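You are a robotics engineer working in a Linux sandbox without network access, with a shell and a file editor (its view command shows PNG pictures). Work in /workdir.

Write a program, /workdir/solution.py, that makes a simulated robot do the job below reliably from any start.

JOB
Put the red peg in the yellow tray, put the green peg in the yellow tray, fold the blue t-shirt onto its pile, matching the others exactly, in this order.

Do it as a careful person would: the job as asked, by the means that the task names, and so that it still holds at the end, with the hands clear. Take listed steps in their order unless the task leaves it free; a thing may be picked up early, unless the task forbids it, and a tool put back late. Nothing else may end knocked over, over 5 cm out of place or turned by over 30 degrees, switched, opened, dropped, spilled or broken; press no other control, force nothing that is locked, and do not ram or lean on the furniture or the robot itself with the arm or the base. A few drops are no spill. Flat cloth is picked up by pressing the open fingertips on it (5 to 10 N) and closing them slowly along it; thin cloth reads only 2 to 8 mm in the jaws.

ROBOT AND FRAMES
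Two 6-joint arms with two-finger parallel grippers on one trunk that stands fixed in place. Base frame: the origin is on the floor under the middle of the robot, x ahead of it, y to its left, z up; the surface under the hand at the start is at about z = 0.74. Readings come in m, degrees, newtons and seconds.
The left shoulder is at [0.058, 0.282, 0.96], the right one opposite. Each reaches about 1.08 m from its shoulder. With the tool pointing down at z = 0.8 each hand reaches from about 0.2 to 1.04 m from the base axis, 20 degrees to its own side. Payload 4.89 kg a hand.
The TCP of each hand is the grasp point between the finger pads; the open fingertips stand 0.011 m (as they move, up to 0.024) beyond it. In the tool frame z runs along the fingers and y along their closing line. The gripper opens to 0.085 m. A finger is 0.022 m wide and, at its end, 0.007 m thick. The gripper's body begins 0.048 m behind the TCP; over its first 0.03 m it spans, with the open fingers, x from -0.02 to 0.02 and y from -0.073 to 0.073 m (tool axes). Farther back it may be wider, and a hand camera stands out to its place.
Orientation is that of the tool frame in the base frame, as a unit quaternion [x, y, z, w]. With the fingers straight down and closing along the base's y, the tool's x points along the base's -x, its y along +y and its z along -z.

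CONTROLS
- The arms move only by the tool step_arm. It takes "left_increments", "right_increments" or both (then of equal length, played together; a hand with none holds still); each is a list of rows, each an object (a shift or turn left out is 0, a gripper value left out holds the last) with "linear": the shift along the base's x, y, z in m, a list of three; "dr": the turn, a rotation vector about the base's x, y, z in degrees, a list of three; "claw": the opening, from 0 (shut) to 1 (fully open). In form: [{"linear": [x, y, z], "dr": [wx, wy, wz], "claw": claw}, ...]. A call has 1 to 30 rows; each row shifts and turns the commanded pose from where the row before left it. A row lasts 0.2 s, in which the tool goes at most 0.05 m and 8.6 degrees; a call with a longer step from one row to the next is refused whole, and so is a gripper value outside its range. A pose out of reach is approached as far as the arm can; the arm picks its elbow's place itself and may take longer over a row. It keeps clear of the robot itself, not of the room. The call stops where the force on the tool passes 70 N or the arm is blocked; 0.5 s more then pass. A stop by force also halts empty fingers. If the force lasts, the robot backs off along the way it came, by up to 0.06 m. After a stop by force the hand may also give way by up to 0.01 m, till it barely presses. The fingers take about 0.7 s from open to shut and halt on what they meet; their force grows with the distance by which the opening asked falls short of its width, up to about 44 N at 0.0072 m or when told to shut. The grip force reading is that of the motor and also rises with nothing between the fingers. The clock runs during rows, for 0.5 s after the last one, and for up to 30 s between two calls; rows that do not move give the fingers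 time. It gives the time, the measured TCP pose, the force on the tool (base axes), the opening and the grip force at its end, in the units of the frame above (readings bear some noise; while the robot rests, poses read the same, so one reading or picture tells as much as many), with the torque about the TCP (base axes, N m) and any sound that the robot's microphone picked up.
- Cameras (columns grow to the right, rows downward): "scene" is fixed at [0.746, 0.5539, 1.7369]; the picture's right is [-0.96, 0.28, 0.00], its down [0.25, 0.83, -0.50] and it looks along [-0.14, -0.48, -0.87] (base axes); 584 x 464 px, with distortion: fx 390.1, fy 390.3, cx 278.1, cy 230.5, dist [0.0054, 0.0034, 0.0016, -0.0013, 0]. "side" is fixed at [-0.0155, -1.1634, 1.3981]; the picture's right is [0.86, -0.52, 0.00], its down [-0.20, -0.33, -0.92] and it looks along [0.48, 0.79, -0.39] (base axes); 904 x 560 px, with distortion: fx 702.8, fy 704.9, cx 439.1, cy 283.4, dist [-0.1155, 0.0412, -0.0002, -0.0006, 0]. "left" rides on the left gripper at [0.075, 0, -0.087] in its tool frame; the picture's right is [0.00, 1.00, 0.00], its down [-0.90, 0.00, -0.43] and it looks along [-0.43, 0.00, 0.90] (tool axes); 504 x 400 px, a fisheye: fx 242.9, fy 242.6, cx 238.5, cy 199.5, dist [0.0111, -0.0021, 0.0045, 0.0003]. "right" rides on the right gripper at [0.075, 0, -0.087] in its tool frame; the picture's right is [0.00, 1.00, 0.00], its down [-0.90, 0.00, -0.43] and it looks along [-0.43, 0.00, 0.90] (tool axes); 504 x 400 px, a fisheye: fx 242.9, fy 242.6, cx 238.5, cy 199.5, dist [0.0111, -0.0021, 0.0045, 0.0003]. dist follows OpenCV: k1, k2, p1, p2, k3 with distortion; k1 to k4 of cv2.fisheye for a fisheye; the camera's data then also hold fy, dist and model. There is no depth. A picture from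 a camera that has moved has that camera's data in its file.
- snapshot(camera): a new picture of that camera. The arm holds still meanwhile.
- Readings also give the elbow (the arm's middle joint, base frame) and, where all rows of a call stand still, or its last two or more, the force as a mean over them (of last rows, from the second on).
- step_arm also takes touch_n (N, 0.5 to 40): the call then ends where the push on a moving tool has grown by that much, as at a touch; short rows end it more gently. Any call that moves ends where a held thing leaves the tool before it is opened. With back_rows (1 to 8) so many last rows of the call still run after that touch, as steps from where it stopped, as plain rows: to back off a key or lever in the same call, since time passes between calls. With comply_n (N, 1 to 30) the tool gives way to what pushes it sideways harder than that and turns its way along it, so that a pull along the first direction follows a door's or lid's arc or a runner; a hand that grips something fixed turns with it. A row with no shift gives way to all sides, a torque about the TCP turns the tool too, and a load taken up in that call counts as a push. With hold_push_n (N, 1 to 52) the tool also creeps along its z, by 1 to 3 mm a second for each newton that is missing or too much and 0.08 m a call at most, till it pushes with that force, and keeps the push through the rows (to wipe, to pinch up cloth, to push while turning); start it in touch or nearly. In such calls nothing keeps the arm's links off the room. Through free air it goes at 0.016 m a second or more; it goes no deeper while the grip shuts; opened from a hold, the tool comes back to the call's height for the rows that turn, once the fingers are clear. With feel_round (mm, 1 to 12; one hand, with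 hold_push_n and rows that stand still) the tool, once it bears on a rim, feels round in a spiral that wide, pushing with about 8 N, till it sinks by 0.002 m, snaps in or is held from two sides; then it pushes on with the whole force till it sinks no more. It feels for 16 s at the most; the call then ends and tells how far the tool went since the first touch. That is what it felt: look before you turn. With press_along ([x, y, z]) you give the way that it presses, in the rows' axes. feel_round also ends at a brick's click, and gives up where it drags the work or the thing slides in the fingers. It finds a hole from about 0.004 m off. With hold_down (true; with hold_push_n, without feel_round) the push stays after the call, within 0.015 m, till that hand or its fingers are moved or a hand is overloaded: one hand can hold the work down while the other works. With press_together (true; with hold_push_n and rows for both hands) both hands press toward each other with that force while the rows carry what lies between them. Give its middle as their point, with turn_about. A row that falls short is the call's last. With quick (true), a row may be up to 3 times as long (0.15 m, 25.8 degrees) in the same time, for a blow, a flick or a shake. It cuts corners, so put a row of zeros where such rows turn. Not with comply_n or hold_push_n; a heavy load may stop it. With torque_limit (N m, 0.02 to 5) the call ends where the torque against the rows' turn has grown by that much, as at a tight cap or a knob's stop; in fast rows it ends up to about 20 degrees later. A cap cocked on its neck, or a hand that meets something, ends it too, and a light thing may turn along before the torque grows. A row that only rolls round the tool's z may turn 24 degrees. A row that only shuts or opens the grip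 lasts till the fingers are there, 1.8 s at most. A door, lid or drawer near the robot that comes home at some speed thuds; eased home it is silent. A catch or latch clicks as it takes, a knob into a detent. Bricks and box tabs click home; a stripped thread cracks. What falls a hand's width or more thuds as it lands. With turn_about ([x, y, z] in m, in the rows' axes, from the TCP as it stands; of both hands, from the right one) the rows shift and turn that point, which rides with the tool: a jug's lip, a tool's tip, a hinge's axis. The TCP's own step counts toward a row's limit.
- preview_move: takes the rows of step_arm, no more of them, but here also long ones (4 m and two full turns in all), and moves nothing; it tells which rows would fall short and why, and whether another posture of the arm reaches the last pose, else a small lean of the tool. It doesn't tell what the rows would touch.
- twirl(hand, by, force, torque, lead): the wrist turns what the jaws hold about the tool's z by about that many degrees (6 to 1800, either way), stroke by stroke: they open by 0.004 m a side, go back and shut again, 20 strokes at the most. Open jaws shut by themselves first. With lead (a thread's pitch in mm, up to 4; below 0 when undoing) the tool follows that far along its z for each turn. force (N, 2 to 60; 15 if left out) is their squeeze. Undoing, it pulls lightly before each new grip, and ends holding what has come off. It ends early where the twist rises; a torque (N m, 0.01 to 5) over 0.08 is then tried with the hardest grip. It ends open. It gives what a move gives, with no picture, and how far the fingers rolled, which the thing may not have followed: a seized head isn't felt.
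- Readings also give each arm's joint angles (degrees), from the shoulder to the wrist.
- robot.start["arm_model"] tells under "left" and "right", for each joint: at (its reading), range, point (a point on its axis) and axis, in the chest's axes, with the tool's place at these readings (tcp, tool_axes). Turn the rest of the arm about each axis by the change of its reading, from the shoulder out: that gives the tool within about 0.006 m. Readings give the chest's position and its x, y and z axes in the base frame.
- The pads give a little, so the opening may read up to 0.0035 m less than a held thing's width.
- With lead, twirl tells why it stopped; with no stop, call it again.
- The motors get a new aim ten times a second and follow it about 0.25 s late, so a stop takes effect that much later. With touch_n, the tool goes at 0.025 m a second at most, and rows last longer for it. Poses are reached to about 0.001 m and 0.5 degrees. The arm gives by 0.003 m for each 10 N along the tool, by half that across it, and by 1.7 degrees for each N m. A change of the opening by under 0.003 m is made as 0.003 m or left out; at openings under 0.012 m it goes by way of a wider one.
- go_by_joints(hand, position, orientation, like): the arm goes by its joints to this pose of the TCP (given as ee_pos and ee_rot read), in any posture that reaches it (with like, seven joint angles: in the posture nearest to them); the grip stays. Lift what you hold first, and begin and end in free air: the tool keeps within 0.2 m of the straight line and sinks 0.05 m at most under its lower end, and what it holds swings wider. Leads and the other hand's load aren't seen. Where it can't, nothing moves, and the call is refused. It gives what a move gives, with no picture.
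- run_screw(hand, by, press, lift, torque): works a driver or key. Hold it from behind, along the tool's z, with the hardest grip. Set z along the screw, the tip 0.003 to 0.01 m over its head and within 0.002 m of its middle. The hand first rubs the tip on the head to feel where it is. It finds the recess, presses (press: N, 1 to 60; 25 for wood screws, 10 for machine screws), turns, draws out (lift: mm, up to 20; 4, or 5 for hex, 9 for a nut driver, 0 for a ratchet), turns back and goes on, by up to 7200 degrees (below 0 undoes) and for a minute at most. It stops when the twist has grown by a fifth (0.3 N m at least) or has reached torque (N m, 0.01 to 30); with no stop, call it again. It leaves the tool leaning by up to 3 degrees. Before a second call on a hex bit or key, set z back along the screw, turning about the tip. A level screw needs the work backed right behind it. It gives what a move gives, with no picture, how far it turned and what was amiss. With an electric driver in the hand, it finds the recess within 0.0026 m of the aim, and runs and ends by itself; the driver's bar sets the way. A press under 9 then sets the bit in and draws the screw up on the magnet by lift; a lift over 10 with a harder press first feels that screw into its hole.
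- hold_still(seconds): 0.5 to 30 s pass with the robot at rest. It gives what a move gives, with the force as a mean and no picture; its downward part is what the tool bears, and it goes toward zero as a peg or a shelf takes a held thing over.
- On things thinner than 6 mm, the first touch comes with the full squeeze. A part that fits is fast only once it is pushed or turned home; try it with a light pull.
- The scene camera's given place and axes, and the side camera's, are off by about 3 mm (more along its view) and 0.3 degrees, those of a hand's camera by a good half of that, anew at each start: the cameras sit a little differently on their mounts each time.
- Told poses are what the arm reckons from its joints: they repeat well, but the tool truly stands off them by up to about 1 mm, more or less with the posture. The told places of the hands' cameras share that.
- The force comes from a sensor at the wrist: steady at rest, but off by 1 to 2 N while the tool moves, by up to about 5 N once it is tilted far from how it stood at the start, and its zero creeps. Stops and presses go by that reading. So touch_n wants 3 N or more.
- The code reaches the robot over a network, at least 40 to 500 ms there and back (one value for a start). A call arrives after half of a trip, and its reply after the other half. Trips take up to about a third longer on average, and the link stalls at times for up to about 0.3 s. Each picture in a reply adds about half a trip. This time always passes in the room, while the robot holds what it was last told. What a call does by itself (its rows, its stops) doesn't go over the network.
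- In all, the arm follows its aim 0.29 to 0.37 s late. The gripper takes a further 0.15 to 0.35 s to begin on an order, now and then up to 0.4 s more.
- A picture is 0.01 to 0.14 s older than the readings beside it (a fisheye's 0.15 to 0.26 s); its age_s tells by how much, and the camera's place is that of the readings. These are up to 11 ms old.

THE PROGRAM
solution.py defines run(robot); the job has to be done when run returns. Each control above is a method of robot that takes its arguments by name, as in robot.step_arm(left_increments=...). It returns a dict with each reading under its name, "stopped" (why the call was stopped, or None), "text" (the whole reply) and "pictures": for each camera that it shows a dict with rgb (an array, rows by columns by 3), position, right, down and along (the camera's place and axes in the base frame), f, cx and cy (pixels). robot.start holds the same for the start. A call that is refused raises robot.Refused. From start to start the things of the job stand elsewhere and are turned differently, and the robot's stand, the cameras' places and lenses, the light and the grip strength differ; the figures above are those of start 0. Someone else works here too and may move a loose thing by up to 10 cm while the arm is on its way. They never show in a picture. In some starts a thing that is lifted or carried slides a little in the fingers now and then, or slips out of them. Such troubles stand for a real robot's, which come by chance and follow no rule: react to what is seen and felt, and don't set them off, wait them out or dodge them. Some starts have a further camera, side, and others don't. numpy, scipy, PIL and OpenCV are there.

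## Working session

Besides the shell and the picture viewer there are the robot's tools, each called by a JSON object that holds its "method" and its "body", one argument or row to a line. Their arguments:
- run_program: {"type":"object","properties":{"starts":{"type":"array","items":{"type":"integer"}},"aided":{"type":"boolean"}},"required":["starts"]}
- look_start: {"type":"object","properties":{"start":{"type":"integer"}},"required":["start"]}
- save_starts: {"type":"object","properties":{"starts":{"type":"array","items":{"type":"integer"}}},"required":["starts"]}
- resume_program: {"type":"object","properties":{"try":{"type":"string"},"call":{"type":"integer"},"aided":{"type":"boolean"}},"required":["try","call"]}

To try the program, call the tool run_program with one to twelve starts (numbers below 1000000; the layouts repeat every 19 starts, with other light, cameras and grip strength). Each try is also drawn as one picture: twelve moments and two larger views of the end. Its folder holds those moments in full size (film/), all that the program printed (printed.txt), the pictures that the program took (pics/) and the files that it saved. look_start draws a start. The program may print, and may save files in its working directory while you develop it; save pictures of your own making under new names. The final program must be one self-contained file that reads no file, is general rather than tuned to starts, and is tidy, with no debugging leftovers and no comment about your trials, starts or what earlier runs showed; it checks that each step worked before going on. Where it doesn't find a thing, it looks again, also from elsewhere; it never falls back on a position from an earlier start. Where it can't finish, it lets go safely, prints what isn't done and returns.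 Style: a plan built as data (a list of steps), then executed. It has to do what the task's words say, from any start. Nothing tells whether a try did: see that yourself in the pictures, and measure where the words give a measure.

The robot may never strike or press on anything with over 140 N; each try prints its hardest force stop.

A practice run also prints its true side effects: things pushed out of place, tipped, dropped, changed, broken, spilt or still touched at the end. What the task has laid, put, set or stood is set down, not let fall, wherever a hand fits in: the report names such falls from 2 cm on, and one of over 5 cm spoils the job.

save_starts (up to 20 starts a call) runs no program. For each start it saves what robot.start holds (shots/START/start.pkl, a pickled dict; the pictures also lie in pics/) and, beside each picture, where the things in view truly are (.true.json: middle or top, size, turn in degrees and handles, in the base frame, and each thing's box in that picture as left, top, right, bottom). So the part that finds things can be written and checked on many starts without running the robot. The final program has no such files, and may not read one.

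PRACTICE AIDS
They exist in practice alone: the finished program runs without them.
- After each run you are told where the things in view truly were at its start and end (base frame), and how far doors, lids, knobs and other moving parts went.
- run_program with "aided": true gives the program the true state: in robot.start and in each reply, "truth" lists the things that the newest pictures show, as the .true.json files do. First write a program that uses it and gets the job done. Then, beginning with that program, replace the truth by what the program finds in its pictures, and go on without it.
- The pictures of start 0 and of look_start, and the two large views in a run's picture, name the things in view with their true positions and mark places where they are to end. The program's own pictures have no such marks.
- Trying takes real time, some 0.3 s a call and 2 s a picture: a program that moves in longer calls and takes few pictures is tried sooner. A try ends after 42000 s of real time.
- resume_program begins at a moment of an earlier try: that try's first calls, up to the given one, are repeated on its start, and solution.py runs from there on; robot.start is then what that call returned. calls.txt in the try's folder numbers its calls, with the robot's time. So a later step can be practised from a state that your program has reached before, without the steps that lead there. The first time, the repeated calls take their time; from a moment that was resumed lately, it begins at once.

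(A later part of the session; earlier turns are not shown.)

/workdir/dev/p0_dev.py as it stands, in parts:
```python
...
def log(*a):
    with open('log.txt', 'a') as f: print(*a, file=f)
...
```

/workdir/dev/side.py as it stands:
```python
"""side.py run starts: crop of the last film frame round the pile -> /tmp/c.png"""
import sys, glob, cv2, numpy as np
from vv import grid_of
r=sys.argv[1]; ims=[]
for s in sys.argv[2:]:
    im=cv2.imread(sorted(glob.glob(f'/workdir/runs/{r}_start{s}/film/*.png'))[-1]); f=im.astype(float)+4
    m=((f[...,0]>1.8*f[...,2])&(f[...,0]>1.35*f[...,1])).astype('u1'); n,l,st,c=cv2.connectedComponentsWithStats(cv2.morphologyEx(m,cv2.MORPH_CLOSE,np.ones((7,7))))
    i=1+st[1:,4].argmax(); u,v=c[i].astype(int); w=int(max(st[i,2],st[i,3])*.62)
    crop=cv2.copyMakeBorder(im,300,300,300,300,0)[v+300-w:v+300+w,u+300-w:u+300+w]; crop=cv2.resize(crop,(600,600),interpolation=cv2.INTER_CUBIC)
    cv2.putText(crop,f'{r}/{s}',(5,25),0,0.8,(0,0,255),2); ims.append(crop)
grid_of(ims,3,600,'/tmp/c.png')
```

View /tmp/a.png

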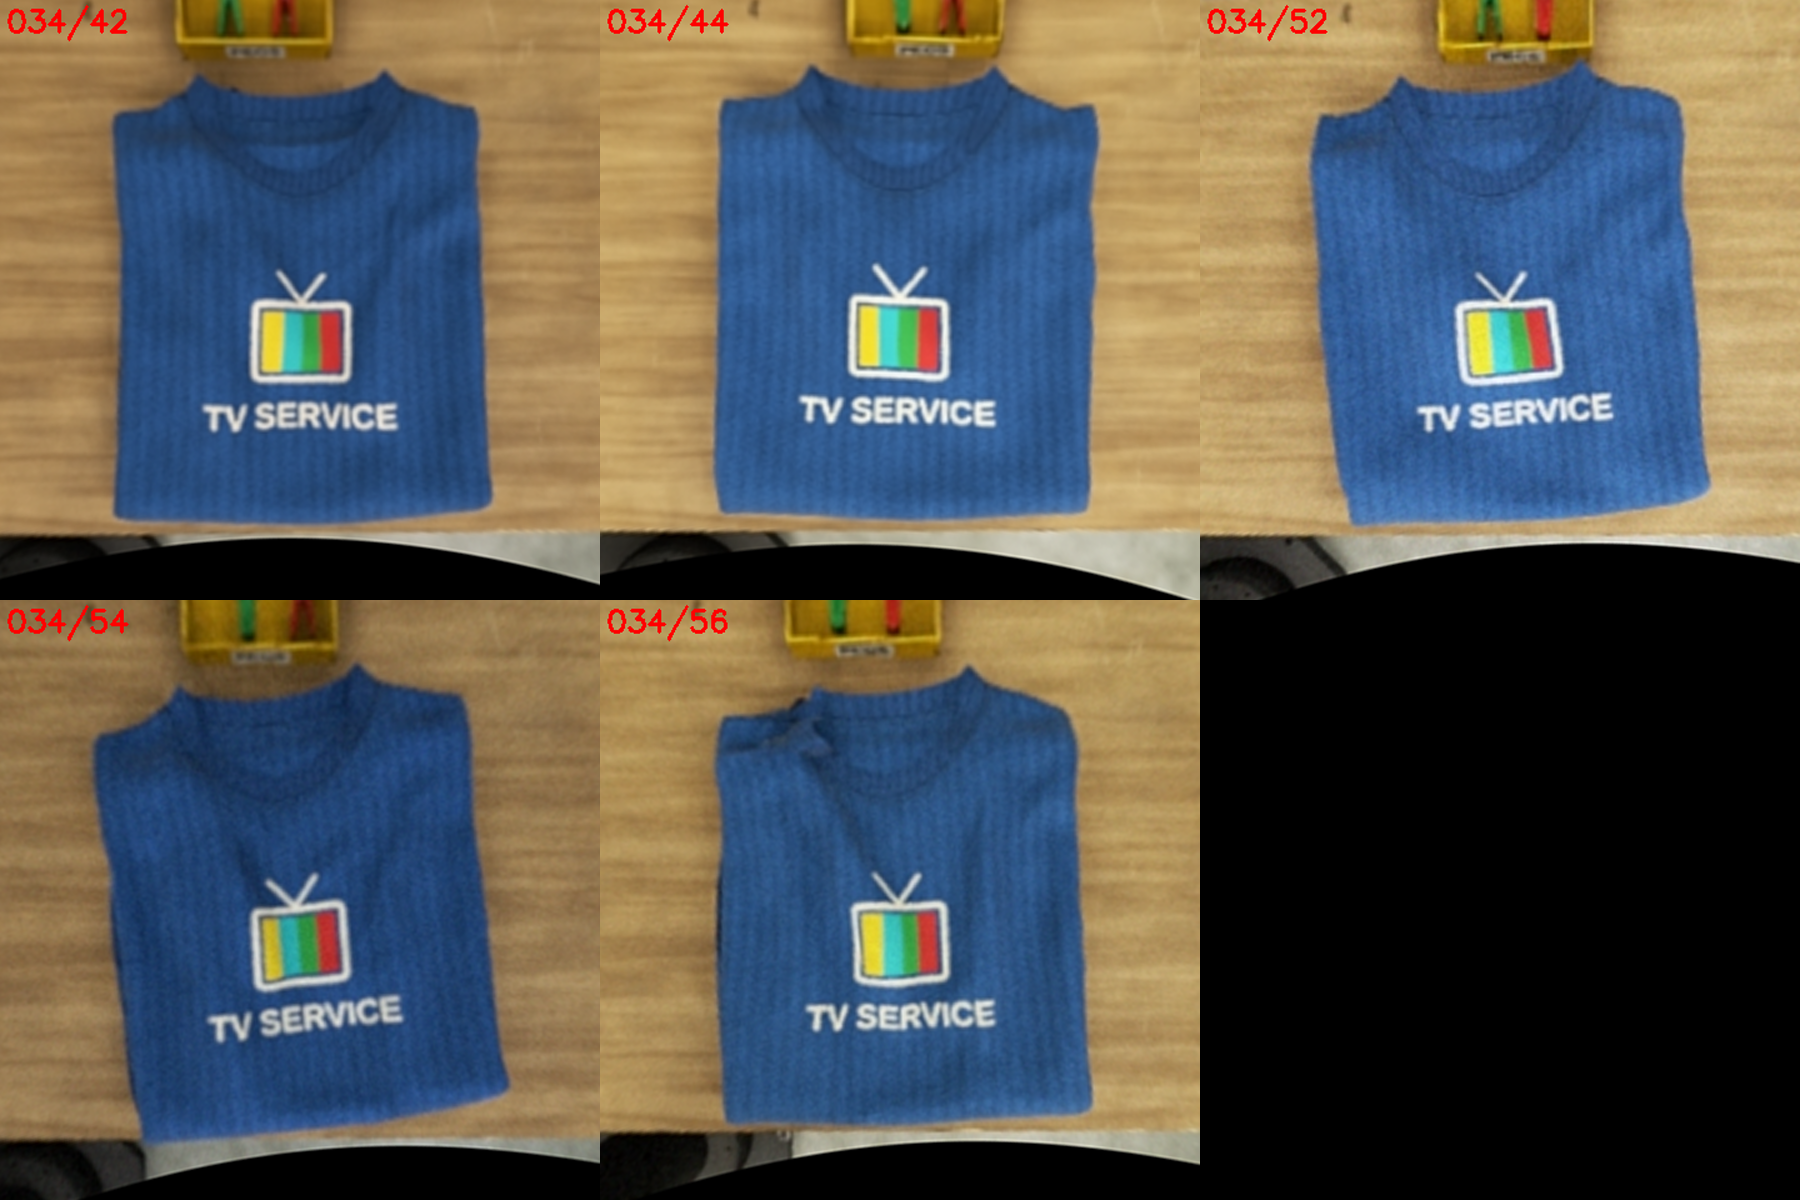

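```bash
cd /workdir/dev; python3 side.py 034 42 44 52 54 56; grep -n 'left the tool' ../runs/034_start42/log.txt | cut -c1-250
```

```text
67:54 [carry_peg<lay_peg_in_tray<put_peg_in_tray] t=88.8 rows=17 wall=17 stop=stopped in row 17 (right hand): the held thing left the tool; the commanded pose is now the measured one | l [0.57, 0.251, 1.33] F [0.7, 0.2, 0.3] w 0.0852 ff 0.0 | r [0.89
```

View /tmp/c.png

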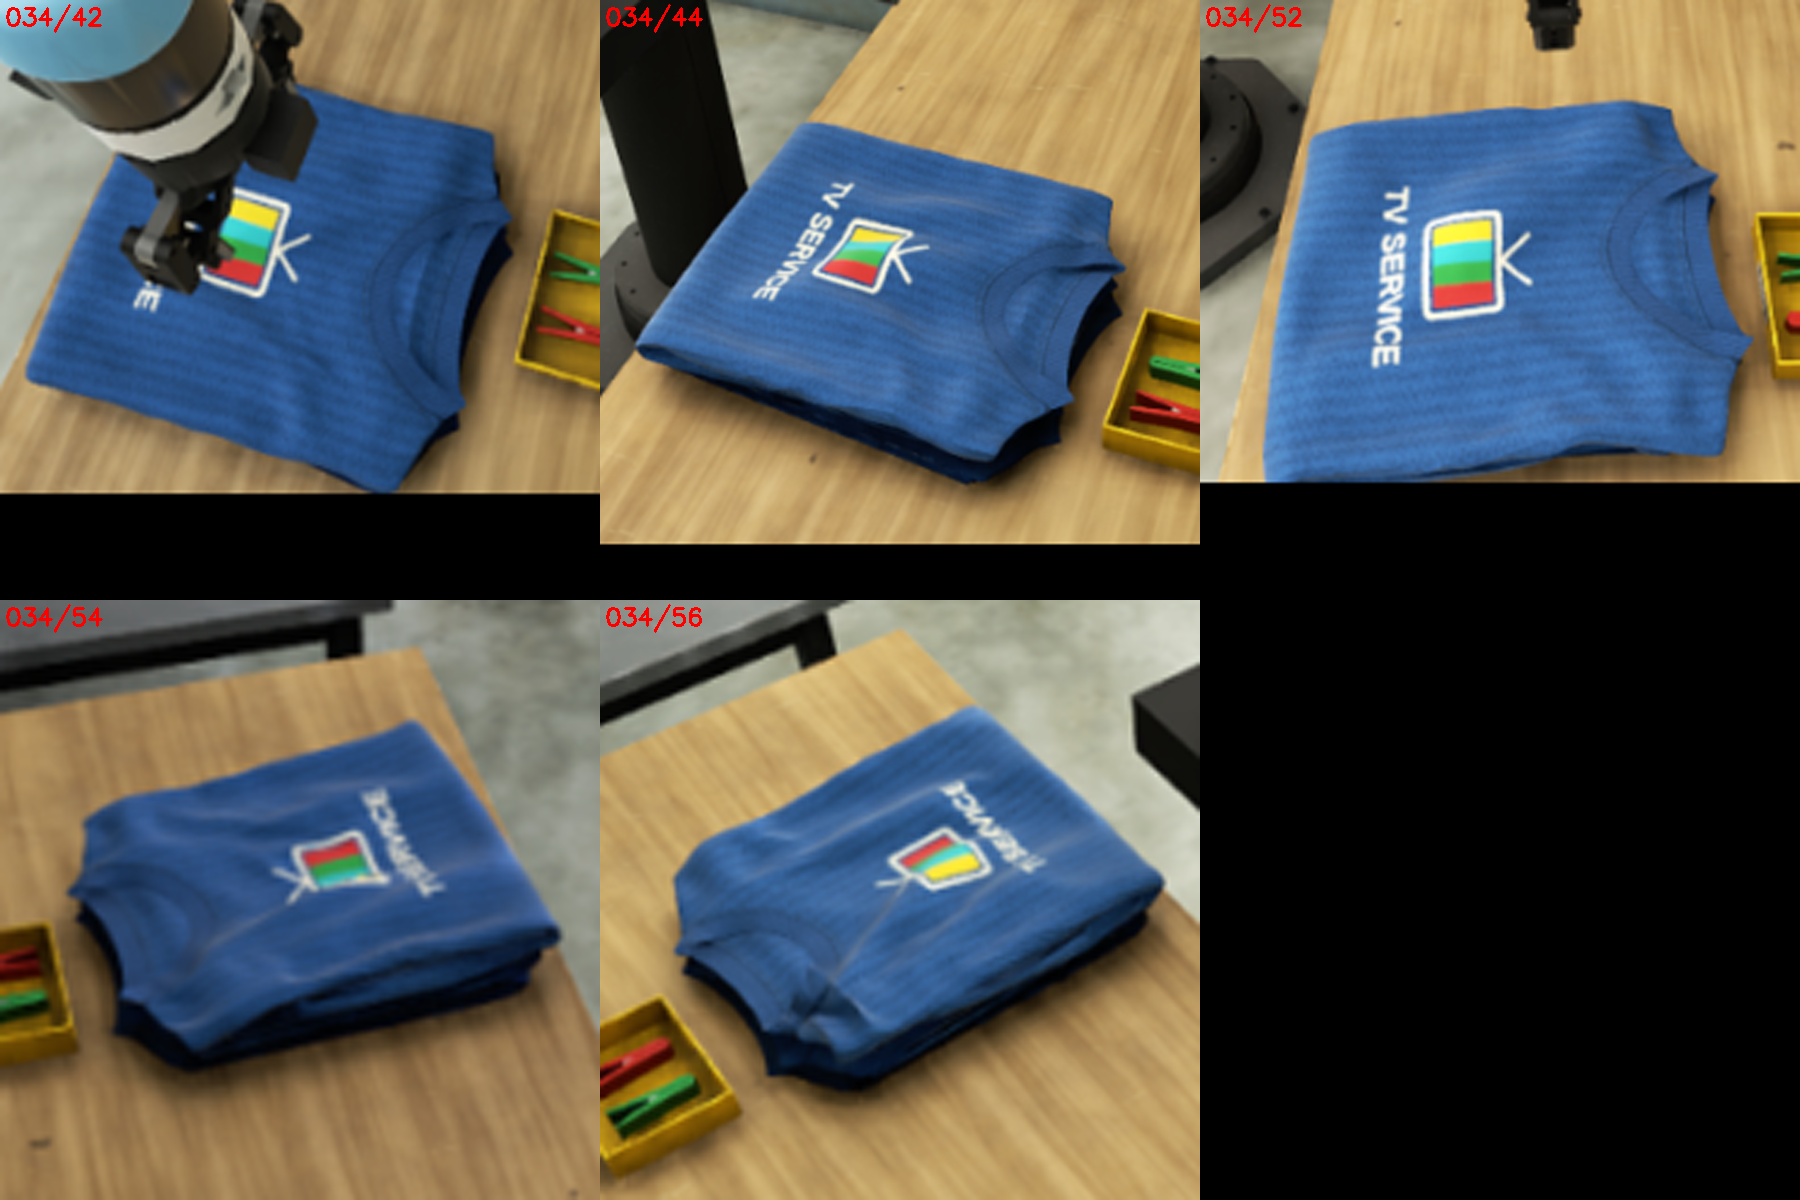

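View /tmp/b.png

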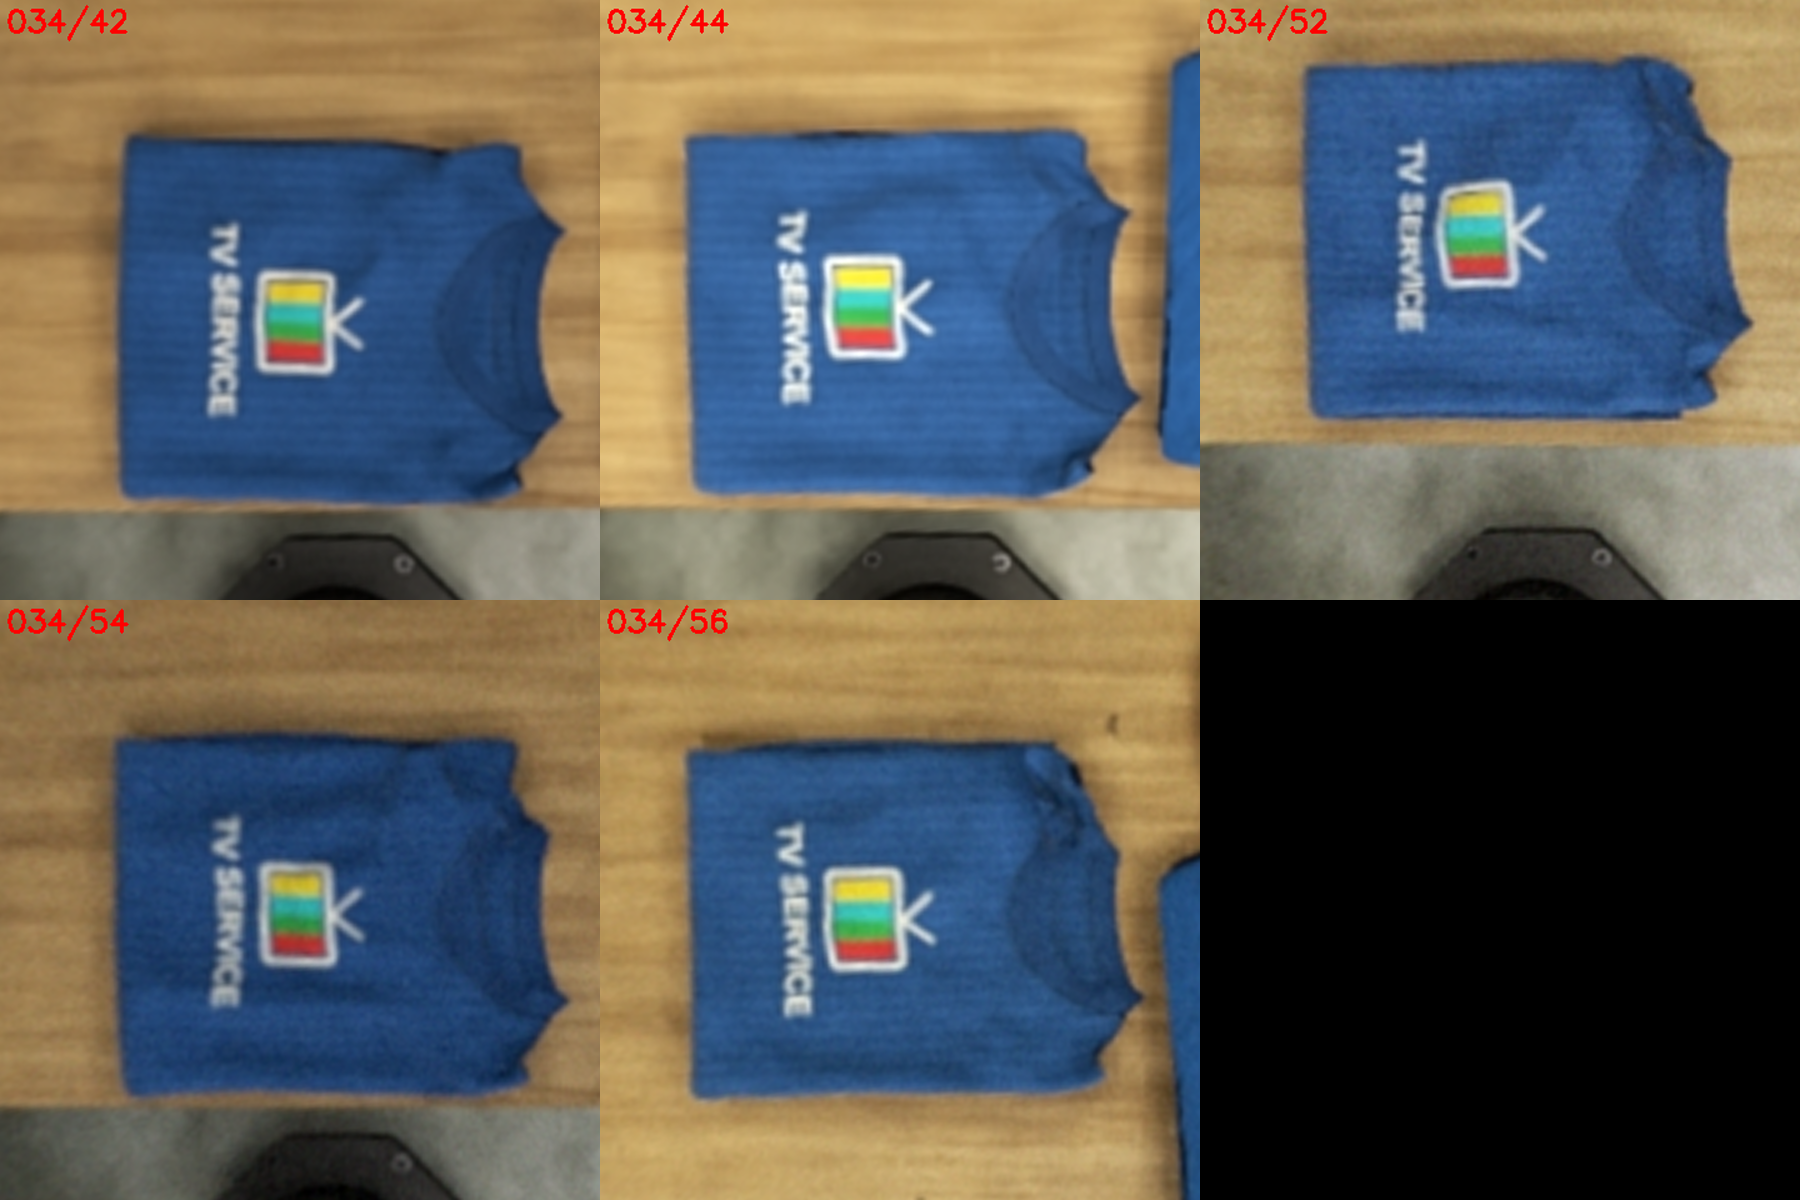

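```bash
cd /workdir/dev; for s in 42 44 52 54 56; do echo == $s; sed -n '/STAGE fold_in_half/,/STAGE check_half/p' ../runs/034_start$s/log.txt | grep -v '     T' | cut -c1-230; done
```

```text
== 42
STAGE fold_in_half
   grip left [0.694 0.369 0.761] [ -31.    4. -121.]
   grip right [0.427 0.377 0.761] [ 29.   4. -61.]
125 [carry<take_cloth<take_all_layers] t=235.5 rows=19 wall=14 stop=None | l [0.693, 0.368, 0.801] F [1.0, 0.3, 1.1] w 0.05 ff 0.1 | r [0.427, 0.377, 0.801] F [-0.3, -0.6, -0.3] w 0.05 ff 0.0
126 [carry<take_cloth<take_all_layers] t=236.9 rows=3 wall=28 stop=None | l [0.694, 0.368, 0.763] F [-0.2, 0.7, 5.3] w 0.0504 ff 0.9 | r [0.427, 0.377, 0.763] F [-0.2, -0.9, 3.1] w 0.05 ff 1.1
127 [take_cloth<take_all_layers<fold_in_half] t=241.0 rows=11 wall=203 stop=None | l [0.686, 0.356, 0.766] F [-1.1, 0.6, 7.3] w 0.0088 ff 6.2 | r [0.434, 0.364, 0.766] F [1.1, -0.4, 5.6] w 0.0072 ff 3.7
128 [take_cloth<take_all_layers<fold_in_half] t=243.6 rows=6 wall=123 stop=None | l [0.686, 0.356, 0.767] F [-1.2, -0.3, 7.9] w 0.0056 ff 21.5 | r [0.435, 0.364, 0.767] F [1.8, 0.2, 4.4] w 0.0036 ff 29.8
   thin []
      starts {'left': array([-0.04764102, -0.12      ]), 'right': array([-0.04264102,  0.122     ])} hem -0.662 crease -0.352
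129 [carry<fold_in_half] t=247.3 rows=15 wall=148 stop=None | l [0.683, -0.264, 0.783] F [-0.6, 0.7, 0.5] w 0.0052 ff 20.8 | r [0.423, -0.267, 0.783] F [1.6, -0.2, -0.1] w 0.0036 ff 29.9
130 [release<fold_in_half] t=249.3 rows=3 wall=61 stop=None | l [0.668, -0.246, 0.852] F [0.2, -0.1, -0.2] w 0.04 ff 0.0 | r [0.423, -0.267, 0.853] F [0.3, 0.3, -0.4] w 0.0404 ff 0.1
STAGE check_half_fold
== 44
STAGE fold_in_half
   grip left [0.696 0.392 0.761] [ -30.    4. -120.]
   grip right [0.432 0.393 0.762] [ 30.   6. -15.]
116 [carry<take_cloth<take_all_layers] t=245.2 rows=19 wall=10 stop=None | l [0.696, 0.394, 0.801] F [-0.6, 0.1, 0.1] w 0.0499 ff 0.1 | r [0.432, 0.393, 0.802] F [-0.5, 0.1, -0.2] w 0.0499 ff 0.1
117 [carry<take_cloth<take_all_layers] t=246.8 rows=3 wall=24 stop=None | l [0.696, 0.394, 0.763] F [-1.3, 0.7, 5.7] w 0.0504 ff 0.8 | r [0.432, 0.393, 0.764] F [-0.7, 0.5, 1.8] w 0.0504 ff 0.0
118 [take_cloth<take_all_layers<fold_in_half] t=251.3 rows=11 wall=165 stop=None | l [0.689, 0.381, 0.767] F [-2.4, 0.4, 8.4] w 0.0044 ff 23.7 | r [0.441, 0.38, 0.767] F [-0.2, -1.2, 4.2] w 0.0052 ff 19.4
   thin []
      starts {'left': array([-0.04564102, -0.12      ]), 'right': array([-0.04364102,  0.118     ])} hem -0.659 crease -0.352
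119 [carry<fold_in_half] t=255.1 rows=14 wall=133 stop=None | l [0.693, -0.243, 0.783] F [-1.1, 0.8, 1.2] w 0.0039 ff 24.1 | r [0.436, -0.249, 0.784] F [0.3, 0.3, 0.7] w 0.0044 ff 18.1
120 [release<fold_in_half] t=257.4 rows=3 wall=61 stop=None | l [0.677, -0.226, 0.853] F [-0.5, -0.1, 0.4] w 0.04 ff 0.1 | r [0.436, -0.248, 0.854] F [0.0, 0.0, 0.3] w 0.0403 ff 0.1
STAGE check_half_fold
== 52
STAGE fold_in_half
   grip left [0.741 0.378 0.761] [ -30.    4. -120.]
   grip right [0.485 0.381 0.762] [ 30.   6. -15.]
139 [carry<take_cloth<take_all_layers] t=269.0 rows=18 wall=15 stop=None | l [0.74, 0.38, 0.801] F [-0.9, 0.7, 0.6] w 0.0504 ff 0.0 | r [0.487, 0.38, 0.801] F [-0.2, 0.1, 1.1] w 0.05 ff 0.0
140 [carry<take_cloth<take_all_layers] t=270.4 rows=3 wall=36 stop=None | l [0.74, 0.38, 0.762] F [-1.1, 0.3, 5.2] w 0.0508 ff 1.0 | r [0.487, 0.379, 0.763] F [-0.5, -0.7, 3.6] w 0.05 ff 0.2
141 [take_cloth<take_all_layers<fold_in_half] t=274.3 rows=11 wall=156 stop=None | l [0.733, 0.367, 0.766] F [-2.2, 0.3, 6.7] w 0.0072 ff 5.2 | r [0.495, 0.366, 0.766] F [-0.2, -0.9, 5.7] w 0.0088 ff 3.0
142 [take_cloth<take_all_layers<fold_in_half] t=276.9 rows=6 wall=113 stop=None | l [0.733, 0.367, 0.766] F [-1.8, 0.2, 6.9] w 0.006 ff 6.5 | r [0.495, 0.366, 0.766] F [0.3, -0.2, 6.0] w 0.0044 ff 22.2
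143 [take_cloth<take_all_layers<fold_in_half] t=279.6 rows=6 wall=110 stop=None | l [0.733, 0.367, 0.766] F [-2.5, 0.4, 7.3] w 0.0044 ff 22.1 | r [0.495, 0.366, 0.766] F [0.3, -0.2, 6.1] w 0.0044 ff 22.1
   thin []
      starts {'left': array([-0.04764102, -0.115     ]), 'right': array([-0.04164102,  0.115     ])} hem -0.658 crease -0.352
144 [carry<fold_in_half] t=283.4 rows=14 wall=150 stop=None | l [0.738, -0.251, 0.782] F [-1.5, 1.1, 2.4] w 0.004 ff 21.3 | r [0.494, -0.266, 0.782] F [2.0, 0.7, 1.2] w 0.004 ff 22.1
145 [release<fold_in_half] t=285.6 rows=3 wall=74 stop=None | l [0.718, -0.23, 0.851] F [-0.4, 0.8, 1.2] w 0.04 ff 0.1 | r [0.495, -0.266, 0.852] F [0.3, -0.2, 0.6] w 0.04 ff 0.0
STAGE check_half_fold
== 54
STAGE fold_in_half
   grip left [0.689 0.371 0.761] [ -30.    4. -120.]
   grip right [0.426 0.376 0.761] [ 30.   4. -60.]
101 [carry<take_cloth<take_all_layers] t=198.8 rows=19 wall=14 stop=None | l [0.688, 0.373, 0.801] F [-0.2, -0.9, 0.6] w 0.0506 ff 0.0 | r [0.426, 0.376, 0.8] F [0.3, -0.7, -0.5] w 0.0506 ff 0.0
102 [carry<take_cloth<take_all_layers] t=200.1 rows=3 wall=28 stop=None | l [0.688, 0.373, 0.764] F [-1.2, -0.1, 7.5] w 0.0509 ff 1.2 | r [0.426, 0.375, 0.763] F [0.1, -1.0, 3.4] w 0.0506 ff 0.1
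103 [take_cloth<take_all_layers<fold_in_half] t=204.7 rows=11 wall=212 stop=None | l [0.68, 0.359, 0.767] F [-1.4, 0.2, 7.5] w 0.0058 ff 23.1 | r [0.434, 0.362, 0.766] F [1.5, -1.0, 5.3] w 0.0083 ff 5.4
104 [take_cloth<take_all_layers<fold_in_half] t=206.6 rows=6 wall=92 stop=None | l [0.68, 0.359, 0.767] F [-1.5, 0.1, 7.4] w 0.0058 ff 22.9 | r [0.434, 0.362, 0.766] F [1.2, -0.9, 6.1] w 0.0064 ff 11.0
105 [take_cloth<take_all_layers<fold_in_half] t=209.1 rows=6 wall=114 stop=None | l [0.68, 0.359, 0.767] F [-1.5, 0.0, 7.5] w 0.0058 ff 23.2 | r [0.434, 0.362, 0.766] F [1.5, -0.8, 5.9] w 0.0045 ff 35.8
   thin []
      starts {'left': array([-0.04764102, -0.119     ]), 'right': array([-0.04264102,  0.119     ])} hem -0.655 crease -0.352
106 [carry<fold_in_half] t=212.8 rows=15 wall=153 stop=None | l [0.683, -0.26, 0.784] F [-1.4, -0.1, 1.3] w 0.0048 ff 35.1 | r [0.428, -0.268, 0.782] F [0.4, -0.1, 0.6] w 0.0038 ff 35.4
107 [release<fold_in_half] t=214.8 rows=3 wall=77 stop=None | l [0.668, -0.242, 0.852] F [-0.5, -0.8, 0.2] w 0.0406 ff 0.1 | r [0.428, -0.268, 0.853] F [0.1, -0.2, -0.1] w 0.04 ff 0.0
STAGE check_half_fold
== 56
STAGE fold_in_half
   grip left [0.683 0.389 0.761] [ -30.    4. -120.]
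   grip right [0.431 0.393 0.762] [ 30.   6. -15.]
81 [carry<take_cloth<take_all_layers] t=174.4 rows=19 wall=14 stop=None | l [0.683, 0.39, 0.8] F [-0.3, -0.4, -0.3] w 0.0504 ff 0.0 | r [0.431, 0.394, 0.802] F [0.1, -0.2, 0.2] w 0.05 ff 0.0
82 [carry<take_cloth<take_all_layers] t=176.0 rows=3 wall=29 stop=None | l [0.684, 0.39, 0.763] F [-1.9, 0.1, 4.8] w 0.0504 ff 0.6 | r [0.431, 0.394, 0.764] F [0.4, -0.5, 2.8] w 0.0504 ff 0.5
83 [take_cloth<take_all_layers<fold_in_half] t=180.1 rows=11 wall=175 stop=None | l [0.677, 0.378, 0.767] F [-0.7, -1.3, 6.5] w 0.0088 ff 7.0 | r [0.438, 0.381, 0.767] F [0.4, 0.1, 6.0] w 0.0049 ff 30.7
84 [take_cloth<take_all_layers<fold_in_half] t=182.2 rows=6 wall=91 stop=None | l [0.677, 0.378, 0.767] F [-2.6, -0.8, 6.6] w 0.0049 ff 38.7 | r [0.438, 0.381, 0.767] F [0.4, 0.1, 6.3] w 0.0049 ff 31.4
   thin []
      starts {'left': array([-0.04864102, -0.115     ]), 'right': array([-0.04364102,  0.112     ])} hem -0.656 crease -0.352
85 [carry<fold_in_half] t=185.9 rows=14 wall=147 stop=None | l [0.68, -0.241, 0.783] F [-0.6, 0.6, 2.0] w 0.0043 ff 38.7 | r [0.435, -0.247, 0.783] F [1.7, 0.3, 0.3] w 0.0043 ff 27.9
86 [release<fold_in_half] t=188.0 rows=3 wall=70 stop=None | l [0.666, -0.225, 0.852] F [0.2, -0.2, 0.1] w 0.0403 ff 0.2 | r [0.434, -0.247, 0.853] F [0.2, -0.3, -0.3] w 0.0403 ff 0.1
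STAGE check_half_fold
```

```bash
cd /workdir; grep -l 'left the tool' runs/*/log.txt | while read f; do echo $f; grep -n 'left the tool' $f | cut -c1-330 | sed 's/stop=stopped in//; s/the held thing left the tool; the commanded pose is now the measured one//' ; done
```

```text
runs/008_start14/log.txt
81:71 [carry_peg<lay_peg_in_tray<put_peg_in_tray] t=112.6 rows=20 wall=19  row 20 (right hand):  | l [0.651, 0.13, 1.329] Fz -0.3 w 0.0848 ff 0.1 | r [0.965, -0.464, 0.843] Fz 0.4 w 0.0 ff 16.2
runs/010_start12/log.txt
36:29 [carry_peg<pass_peg_on<put_peg_in_tray] t=53.6 rows=18 wall=46  row 18 (left hand):  | l [0.781, -0.076, 0.795] Fz -0.1 w 0.0 ff 22.6 | r [0.569, -0.33, 1.33] Fz 0.3 w 0.0853 ff 0.0
49:40 [carry_peg<lay_peg_in_tray<put_peg_in_tray] t=73.3 rows=12 wall=11  row 9 (right hand):  | l [0.569, 0.25, 1.329] Fz 0.1 w 0.0853 ff 0.1 | r [0.799, -0.207, 0.807] Fz -0.3 w 0.0 ff 21.3
runs/012_start1/log.txt
209:126 [release<lay_on_pile] t=244.8 rows=3 wall=82  row 3 (left hand):  | l [0.618, 0.017, 0.824] Fz -0.6 w 0.04 ff 0.0 | r [0.38, -0.08, 0.832] Fz -0.6 w 0.0404 ff 0.0
runs/012_start13/log.txt
38:31 [carry_peg<put_peg_down<pass_peg_on] t=60.1 rows=12 wall=8  row 12 (left hand):  | l [0.809, -0.075, 0.795] Fz 0.0 w 0.0 ff 21.9 | r [0.57, -0.331, 1.329] Fz 0.0 w 0.0853 ff 0.2
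51:42 [carry_peg<lay_peg_in_tray<put_peg_in_tray] t=83.3 rows=17 wall=10  row 16 (right hand):  | l [0.57, 0.249, 1.33] Fz -0.3 w 0.0853 ff 0.1 | r [0.843, -0.418, 0.81] Fz 0.0 w 0.0 ff 16.1
210:126 [release<lay_on_pile] t=270.4 rows=3 wall=70  row 3 (left hand):  | l [0.647, 0.058, 0.825] Fz -0.9 w 0.0425 ff 0.0 | r [0.41, -0.06, 0.85] Fz 0.1 w 0.0405 ff 0.1
runs/012_start14/log.txt
84:73 [tray_in_place<lay_peg_in_tray<put_peg_in_tray] t=106.8 rows=6 wall=3  row 4 (right hand):  | l [0.652, 0.128, 1.329] Fz 0.0 w 0.0848 ff 0.1 | r [0.97, -0.533, 0.826] Fz 0.4 w 0.0 ff 16.2
runs/013_start10/log.txt
16:12 [carry_peg<put_peg_down<pass_peg_on] t=15.7 rows=20 wall=6  row 5 (left hand):  | l [0.706, 0.401, 0.795] Fz 0.2 w 0.0 ff 22.7 | r [0.57, -0.33, 1.33] Fz -0.1 w 0.0853 ff 0.1
runs/013_start2/log.txt
88:65 [carry<hang_and_lay<spread_shirt] t=120.3 rows=17 wall=139  row 17 (right hand):  | l [0.955, 0.337, 1.326] Fz -0.4 w 0.002 ff 20.1 | r [0.953, -0.208, 1.324] Fz 0.7 w 0.0 ff 16.2
runs/015_start16/log.txt
19:15 [carry_peg<put_peg_down<lay_peg_in_tray] t=22.9 rows=4 wall=5  row 4 (right hand):  | l [0.57, 0.25, 1.33] Fz 0.0 w 0.0853 ff 0.1 | r [0.877, -0.569, 0.812] Fz -0.8 w 0.0 ff 31.5
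52:44 [carry_peg<lay_peg_in_tray<put_peg_in_tray] t=69.7 rows=17 wall=11  row 17 (right hand):  | l [0.649, 0.131, 1.33] Fz 0.1 w 0.0853 ff 0.0 | r [0.898, -0.388, 0.812] Fz -0.8 w 0.0 ff 34.1
runs/020_start21/log.txt
15:13 [tray_in_place<lay_peg_in_tray<put_peg_in_tray] t=21.9 rows=6 wall=7  row 6 (right hand):  | l [0.57, 0.25, 1.33] F [-0.2, 0.2, -0.3] w 0.0851 ff 0.0 | r [0.885, -0.544, 0.812] F [-1.2, -0.5, -0.3] w 0.0 ff 16.6
runs/022_start2/log.txt
102:70 [carry<hang_and_lay<lay_flat] t=124.5 rows=16 wall=170  row 16 (right hand):  | l [0.952, 0.341, 1.327] F [2.7, 3.0, 0.0] w 0.002 ff 19.8 | r [0.952, -0.202, 1.325] F [0.0, -0.6, 1.1] w 0.0 ff 14.6
runs/027_start24/log.txt
54:42 [carry_peg<lay_peg_in_tray<put_peg_in_tray] t=71.2 rows=9 wall=8  row 8 (right hand):  | l [0.57, 0.249, 1.33] F [0.7, 0.1, 0.5] w 0.0848 ff 0.1 | r [0.789, -0.306, 0.81] F [0.0, 0.5, -0.1] w 0.0 ff 24.5
runs/030_start5/log.txt
18:12 [carry_peg<lay_peg_in_tray<put_peg_in_tray] t=18.4 rows=25 wall=13  row 16 (right hand):  | l [0.57, 0.25, 1.33] F [-0.1, 0.2, 0.1] w 0.0851 ff 0.1 | r [0.749, -0.078, 0.811] F [-0.2, 0.1, 0.2] w 0.0 ff 16.5
runs/031_start16/log.txt
22:15 [carry_peg<put_peg_down<lay_peg_in_tray] t=27.1 rows=4 wall=5  row 4 (right hand):  | l [0.57, 0.25, 1.33] F [0.3, 0.2, 0.3] w 0.0853 ff 0.1 | r [0.879, -0.569, 0.811] F [0.1, -0.1, -0.7] w 0.0 ff 31.8
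runs/034_start42/log.txt
67:54 [carry_peg<lay_peg_in_tray<put_peg_in_tray] t=88.8 rows=17 wall=17  row 17 (right hand):  | l [0.57, 0.251, 1.33] F [0.7, 0.2, 0.3] w 0.0852 ff 0.0 | r [0.891, -0.352, 0.812] F [0.2, -0.3, -0.2] w 0.0 ff 21.4
runs/034_start43/log.txt
55:43 [tray_in_place<lay_peg_in_tray<put_peg_in_tray] t=86.5 rows=5 wall=7  row 5 (right hand):  | l [0.57, 0.25, 1.33] F [0.1, -0.3, -0.4] w 0.0851 ff 0.1 | r [0.83, -0.466, 0.809] F [-0.3, -0.6, -0.6] w 0.0 ff 26.7
```

```bash
cd /workdir; python3 - <<'E'
import re,glob
n=0;c=0
for f in sorted(glob.glob('runs/0[23]*/log.txt')):
    L=open(f).read().splitlines()
    hi=[]
    k=0
    for l in L:
        if '[carry_peg' in l:
            k+=1
            m=re.findall(r'\| ([lr]) \[([-\d.]+), ([-\d.]+), ([-\d.]+)\]',l)
            for h,x,y,z in m:
                if 0.83<float(z)<0.87: hi.append((l.split()[0],h,x,y,z))
    if k:
        n+=1; c+=bool(hi)
        if hi: print(f,hi)
print(n,c)
E
grep -c draw_peg_near runs/*/log.txt | grep -v ':0'; sed -n '/STAGE pegs/,/STAGE spread/p' runs/034_start44/log.txt | grep -v '  T \|snap' | cut -c1-200 | head -40
```

```text
runs/020_start21/log.txt [('12', 'r', '0.84', '-0.406', '0.843')]
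runs/020_start25/log.txt [('23', 'l', '0.886', '0.075', '0.842'), ('53', 'r', '0.896', '-0.357', '0.845')]
runs/020_start32/log.txt [('12', 'r', '0.833', '-0.421', '0.844'), ('13', 'r', '0.839', '-0.449', '0.844')]
runs/020_start37/log.txt [('12', 'r', '0.749', '-0.302', '0.842')]
runs/022_start11/log.txt [('12', 'r', '0.798', '-0.352', '0.842')]
runs/022_start2/log.txt [('12', 'r', '0.849', '-0.401', '0.843')]
runs/022_start7/log.txt [('12', 'r', '0.845', '-0.402', '0.843')]
runs/023_start33/log.txt [('33', 'r', '0.946', '-0.451', '0.843'), ('72', 'r', '0.948', '-0.451', '0.844')]
runs/023_start40/log.txt [('12', 'r', '0.849', '-0.406', '0.843')]
runs/023_start53/log.txt [('12', 'r', '0.8', '-0.354', '0.845')]
runs/027_start26/log.txt [('12', 'r', '0.844', '-0.401', '0.844')]
runs/027_start28/log.txt [('42', 'r', '0.842', '-0.35', '0.844')]
runs/027_start29/log.txt [('42', 'r', '0.84', '-0.303', '0.844')]
runs/027_start30/log.txt [('12', 'r', '0.802', '-0.352', '0.842')]
runs/027_start35/log.txt [('12', 'r', '0.895', '-0.404', '0.843')]
runs/030_start12/log.txt [('12', 'r', '0.804', '-0.304', '0.846')]
runs/030_start13/log.txt [('12', 'r', '0.835', '-0.423', '0.845'), ('13', 'r', '0.842', '-0.451', '0.844')]
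runs/030_start17/log.txt [('12', 'r', '0.793', '-0.301', '0.844')]
runs/030_start18/log.txt [('12', 'r', '0.745', '-0.304', '0.842')]
runs/031_start14/log.txt [('33', 'r', '0.942', '-0.454', '0.844'), ('72', 'r', '0.941', '-0.451', '0.845')]
runs/031_start16/log.txt [('12', 'r', '0.899', '-0.406', '0.842')]
runs/031_start2/log.txt [('12', 'r', '0.849', '-0.4', '0.843')]
runs/031_start6/log.txt [('46', 'r', '0.899', '-0.348', '0.841'), ('64', 'r', '0.9', '-0.349', '0.844')]
runs/034_start44/log.txt [('34', 'l', '0.897', '0.1', '0.841'), ('64', 'r', '0.895', '-0.354', '0.844')]
runs/034_start52/log.txt [('46', 'r', '0.945', '-0.452', '0.844'), ('85', 'r', '0.946', '-0.451', '0.844')]
runs/034_start54/log.txt [('12', 'r', '0.897', '-0.413', '0.843')]
runs/034_start56/log.txt [('12', 'r', '0.747', '-0.301', '0.841'), ('30', 'r', '0.754', '-0.301', '0.845')]
42 27
STAGE pegs
4 [overview<search<put_peg_in_tray] t=4.4 rows=1 wall=3 stop=None | l [0.57, 0.25, 1.329] F [-0.5, 0.5, 0.2] w 0.0853 ff 0.0 | r [0.57, -0.33, 1.33] F [0.2, 0.1, -1.0] w 0.0853 ff 0.1
7 [aim_at_peg<take_peg<put_peg_in_tray] t=8.3 rows=10 wall=7 stop=None | l [0.745, 0.285, 0.91] F [0.4, -0.4, 0.8] w 0.0853 ff 0.0 | r [0.569, -0.33, 1.33] F [0.0, -0.2, 0.2] w 0.0853 ff 0.1
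   peg red Box([0.7455, 0.2851], -64.9, [0.0737, 0.027]) -> Box([0.7418, 0.2808], -67.6, [0.0784, 0.0236])
9 [take_peg<put_peg_in_tray<<lambda>] t=10.1 rows=3 wall=4 stop=None | l [0.728, 0.315, 0.812] F [0.1, -0.2, 0.3] w 0.0463 ff 0.1 | r [0.57, -0.33, 1.33] F [-0.3, -0.3, 0.0] w 0.0853 ff 0.1
10 [take_peg<put_peg_in_tray<<lambda>] t=12.8 rows=1 wall=27 stop=None | l [0.727, 0.314, 0.766] F [0.0, 0.2, 1.0] w 0.0463 ff 0.1 | r [0.569, -0.33, 1.33] F [-0.7, 0.0, -0.1] w 0.0853 ff 0.0
11 [take_peg<put_peg_in_tray<<lambda>] t=15.2 rows=1 wall=64 stop=None | l [0.727, 0.314, 0.767] F [-0.7, 0.2, 2.6] w 0.0216 ff 23.4 | r [0.569, -0.33, 1.33] F [-0.7, 0.2, 0.0] w 0.0853 ff 0.1
12 [take_peg<put_peg_in_tray<<lambda>] t=16.9 rows=4 wall=50 stop=None | l [0.7, 0.379, 0.768] F [-0.5, 0.0, -0.3] w 0.0216 ff 23.7 | r [0.569, -0.33, 1.33] F [-0.2, 0.3, -0.1] w 0.0853 ff 0.1
13 [let_go<take_peg<put_peg_in_tray] t=18.3 rows=1 wall=37 stop=None | l [0.701, 0.379, 0.768] F [-0.3, 0.5, -0.1] w 0.0463 ff 0.0 | r [0.569, -0.33, 1.33] F [-0.1, 0.0, 0.2] w 0.0853 ff 0.1
14 [let_go<take_peg<put_peg_in_tray] t=21.2 rows=10 wall=12 stop=None | l [0.7, 0.38, 0.929] F [-0.3, 0.4, 0.0] w 0.0853 ff 0.1 | r [0.57, -0.33, 1.33] F [-0.3, -0.2, 0.6] w 0.0853 ff 0.0
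15 [overview<search<put_peg_in_tray] t=23.9 rows=9 wall=8 stop=None | l [0.569, 0.25, 1.328] F [-0.3, 0.1, -0.9] w 0.0853 ff 0.0 | r [0.57, -0.33, 1.33] F [0.4, -0.3, 0.0] w 0.0853 ff 0.0
18 [aim_at_peg<take_peg<put_peg_in_tray] t=27.6 rows=10 wall=8 stop=None | l [0.721, 0.349, 0.908] F [-0.2, 0.2, 0.5] w 0.0853 ff 0.0 | r [0.569, -0.33, 1.33] F [-0.3, -0.4, -0.2] w 0.0853 ff 0.0
   peg red Box([0.7222, 0.348], -57.0, [0.0748, 0.0272]) -> Box([0.7204, 0.3445], -60.8, [0.0775, 0.0233])
20 [take_peg<put_peg_in_tray<<lambda>] t=29.5 rows=3 wall=4 stop=None | l [0.705, 0.372, 0.81] F [0.0, 0.1, 0.5] w 0.0463 ff 0.0 | r [0.569, -0.33, 1.33] F [-0.7, 0.2, -0.5] w 0.0853 ff 0.0
21 [take_peg<put_peg_in_tray<<lambda>] t=32.2 rows=1 wall=25 stop=None | l [0.704, 0.372, 0.766] F [0.2, 0.7, 0.5] w 0.0463 ff 0.0 | r [0.57, -0.33, 1.33] F [-0.2, 0.3, -0.2] w 0.0853 ff 0.0
22 [take_peg<put_peg_in_tray<<lambda>] t=34.5 rows=1 wall=55 stop=None | l [0.704, 0.372, 0.766] F [-0.1, 0.2, 0.1] w 0.0208 ff 23.5 | r [0.569, -0.33, 1.33] F [-0.4, 0.4, -0.3] w 0.0853 ff 0.1
23 [take_peg<put_peg_in_tray<<lambda>] t=36.2 rows=4 wall=48 stop=None | l [0.67, 0.433, 0.767] F [-0.2, 0.1, -0.2] w 0.0208 ff 24.2 | r [0.569, -0.33, 1.33] F [-0.5, 0.1, -0.3] w 0.0853 ff 0.0
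24 [let_go<take_peg<put_peg_in_tray] t=37.7 rows=1 wall=5 stop=None | l [0.671, 0.433, 0.767] F [-0.3, 0.1, 0.1] w 0.0455 ff 0.0 | r [0.569, -0.33, 1.33] F [-0.7, 0.3, -0.4] w 0.0853 ff 0.1
25 [let_go<take_peg<put_peg_in_tray] t=40.6 rows=10 wall=8 stop=None | l [0.671, 0.433, 0.929] F [-0.3, -0.3, 0.1] w 0.0853 ff 0.2 | r [0.57, -0.33, 1.33] F [-0.2, -0.1, 0.1] w 0.0853 ff 0.0
26 [overview<search<put_peg_in_tray] t=43.5 rows=10 wall=9 stop=None | l [0.568, 0.251, 1.328] F [-0.2, 0.2, 0.1] w 0.0853 ff 0.1 | r [0.57, -0.33, 1.33] F [-0.1, 0.2, -0.8] w 0.0853 ff 0.1
29 [aim_at_peg<take_peg<put_peg_in_tray] t=47.1 rows=10 wall=8 stop=None | l [0.687, 0.409, 0.909] F [0.0, -0.1, -0.4] w 0.0853 ff 0.1 | r [0.569, -0.33, 1.33] F [-0.8, 0.0, -0.7] w 0.0853 ff 0.2
   peg red Box([0.6879, 0.4093], -57.8, [0.0747, 0.0278]) -> Box([0.6873, 0.406], -59.2, [0.0769, 0.0232])
31 [take_peg<put_peg_in_tray<<lambda>] t=49.0 rows=3 wall=5 stop=None | l [0.686, 0.406, 0.811] F [0.2, 0.0, 0.2] w 0.0463 ff 0.1 | r [0.57, -0.33, 1.33] F [-0.5, -0.4, -0.2] w 0.0853 ff 0.0
32 [take_peg<put_peg_in_tray<<lambda>] t=51.7 rows=1 wall=7 stop=None | l [0.686, 0.406, 0.765] F [0.1, 0.1, 0.5] w 0.0463 ff 0.0 | r [0.569, -0.33, 1.33] F [-0.4, 0.1, 0.0] w 0.0853 ff 0.2
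33 [take_peg<put_peg_in_tray<<lambda>] t=53.4 rows=1 wall=5 stop=None | l [0.686, 0.406, 0.765] F [-0.3, 0.1, 0.6] w 0.0172 ff 23.8 | r [0.569, -0.33, 1.33] F [-0.4, 0.1, -0.1] w 0.0853 ff 0.0
   spot [0.8974998 0.1      ] 31.835966728264474
34 [carry_peg<put_peg_down<pass_peg_on] t=57.7 rows=16 wall=17 stop=None | l [0.897, 0.1, 0.841] F [-0.6, -0.6, 0.2] w 0.0172 ff 24.0 | r [0.569, -0.33, 1.33] F [-0.9, -0.1, -0.5] w 0.0853 ff 0.0
35 [put_peg_down<pass_peg_on<put_peg_in_tray] t=61.8 rows=2 wall=15 stop=stopped in row 2 (left hand): the force on the tool changed by as much as was asked; the commanded pose now lies on the row's l
   SHORT 0.002 left joints allow a turn about the tool's z of: [220.0, -130.0]
36 [let_go<put_peg_down<pass_peg_on] t=63.3 rows=1 wall=5 stop=None | l [0.896, 0.101, 0.766] F [-0.6, 0.1, 0.6] w 0.0291 ff 0.0 | r [0.569, -0.33, 1.33] F [-0.5, 0.3, -0.6] w 0.0853 ff 0.0
37 [let_go<put_peg_down<pass_peg_on] t=65.5 rows=6 wall=6 stop=None | l [0.897, 0.101, 0.93] F [-0.2, 0.1, 0.2] w 0.0853 ff 0.1 | r [0.57, -0.33, 1.33] F [-0.3, 0.8, -0.5] w 0.0853 ff 0.0
38 [overview<search<put_peg_in_tray] t=68.6 rows=11 wall=9 stop=None | l [0.57, 0.251, 1.33] F [-0.6, -0.3, 0.0] w 0.0853 ff 0.1 | r [0.571, -0.329, 1.33] F [0.2, 0.3, 0.0] w 0.0853 ff 0.0
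41 [aim_at_peg<take_peg<put_peg_in_tray] t=73.3 rows=14 wall=12 stop=None | l [0.57, 0.251, 1.33] F [-0.6, 0.3, 0.2] w 0.0853 ff 0.1 | r [0.897, 0.1, 0.91] F [-0.3, 0.3, 0.1] w 0.0853 ff 0.0
   peg red Box([0.8973, 0.0998], 31.3, [0.0768, 0.0287]) -> Box([0.8956, 0.1002], 33.2, [0.0797, 0.023])
43 [take_peg<put_peg_in_tray<<lambda>] t=75.6 rows=2 wall=6 stop=None | l [0.57, 0.25, 1.33] F [-0.1, -0.3, -0.4] w 0.0853 ff 0.1 | r [0.892, 0.098, 0.815] F [-0.7, -0.1, 0.7] w 0.046 ff 0.0
44 [take_peg<put_peg_in_tray<<lambda>] t=78.3 rows=1 wall=8 stop=None | l [0.57, 0.25, 1.33] F [-0.3, -0.4, -0.1] w 0.0853 ff 0.1 | r [0.892, 0.098, 0.77] F [-0.4, 0.3, 0.3] w 0.046 ff 0.1
45 [take_peg<put_peg_in_tray<<lambda>] t=80.7 rows=1 wall=8 stop=None | l [0.57, 0.25, 1.33] F [-0.5, -0.3, -0.6] w 0.0853 ff 0.0 | r [0.892, 0.098, 0.77] F [-0.5, 0.1, 0.5] w 0.0172 ff 23.5
46 [carry_peg<lay_peg_in_tray<put_peg_in_tray] t=85.0 rows=17 wall=17 stop=None | l [0.57, 0.25, 1.33] F [-0.3, -0.3, 0.4] w 0.0853 ff 0.1 | r [0.893, -0.351, 0.813] F [-0.7, 0.0, -0.7] w 0.0172 ff 24
47 [tray_in_place<lay_peg_in_tray<put_peg_in_tray] t=87.8 rows=5 wall=10 stop=None | l [0.57, 0.25, 1.33] F [-0.7, -0.4, 0.2] w 0.0853 ff 0.1 | r [0.939, -0.491, 0.813] F [-1.2, 0.2, -0.4] w 0.0172 ff
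   tray Box([0.8775, -0.4913], -90.0, [0.1325, 0.12]) -> [(Box([0.8825, -0.4902], -90.0, [0.134, 0.11]), np.float64(1.0))]
```

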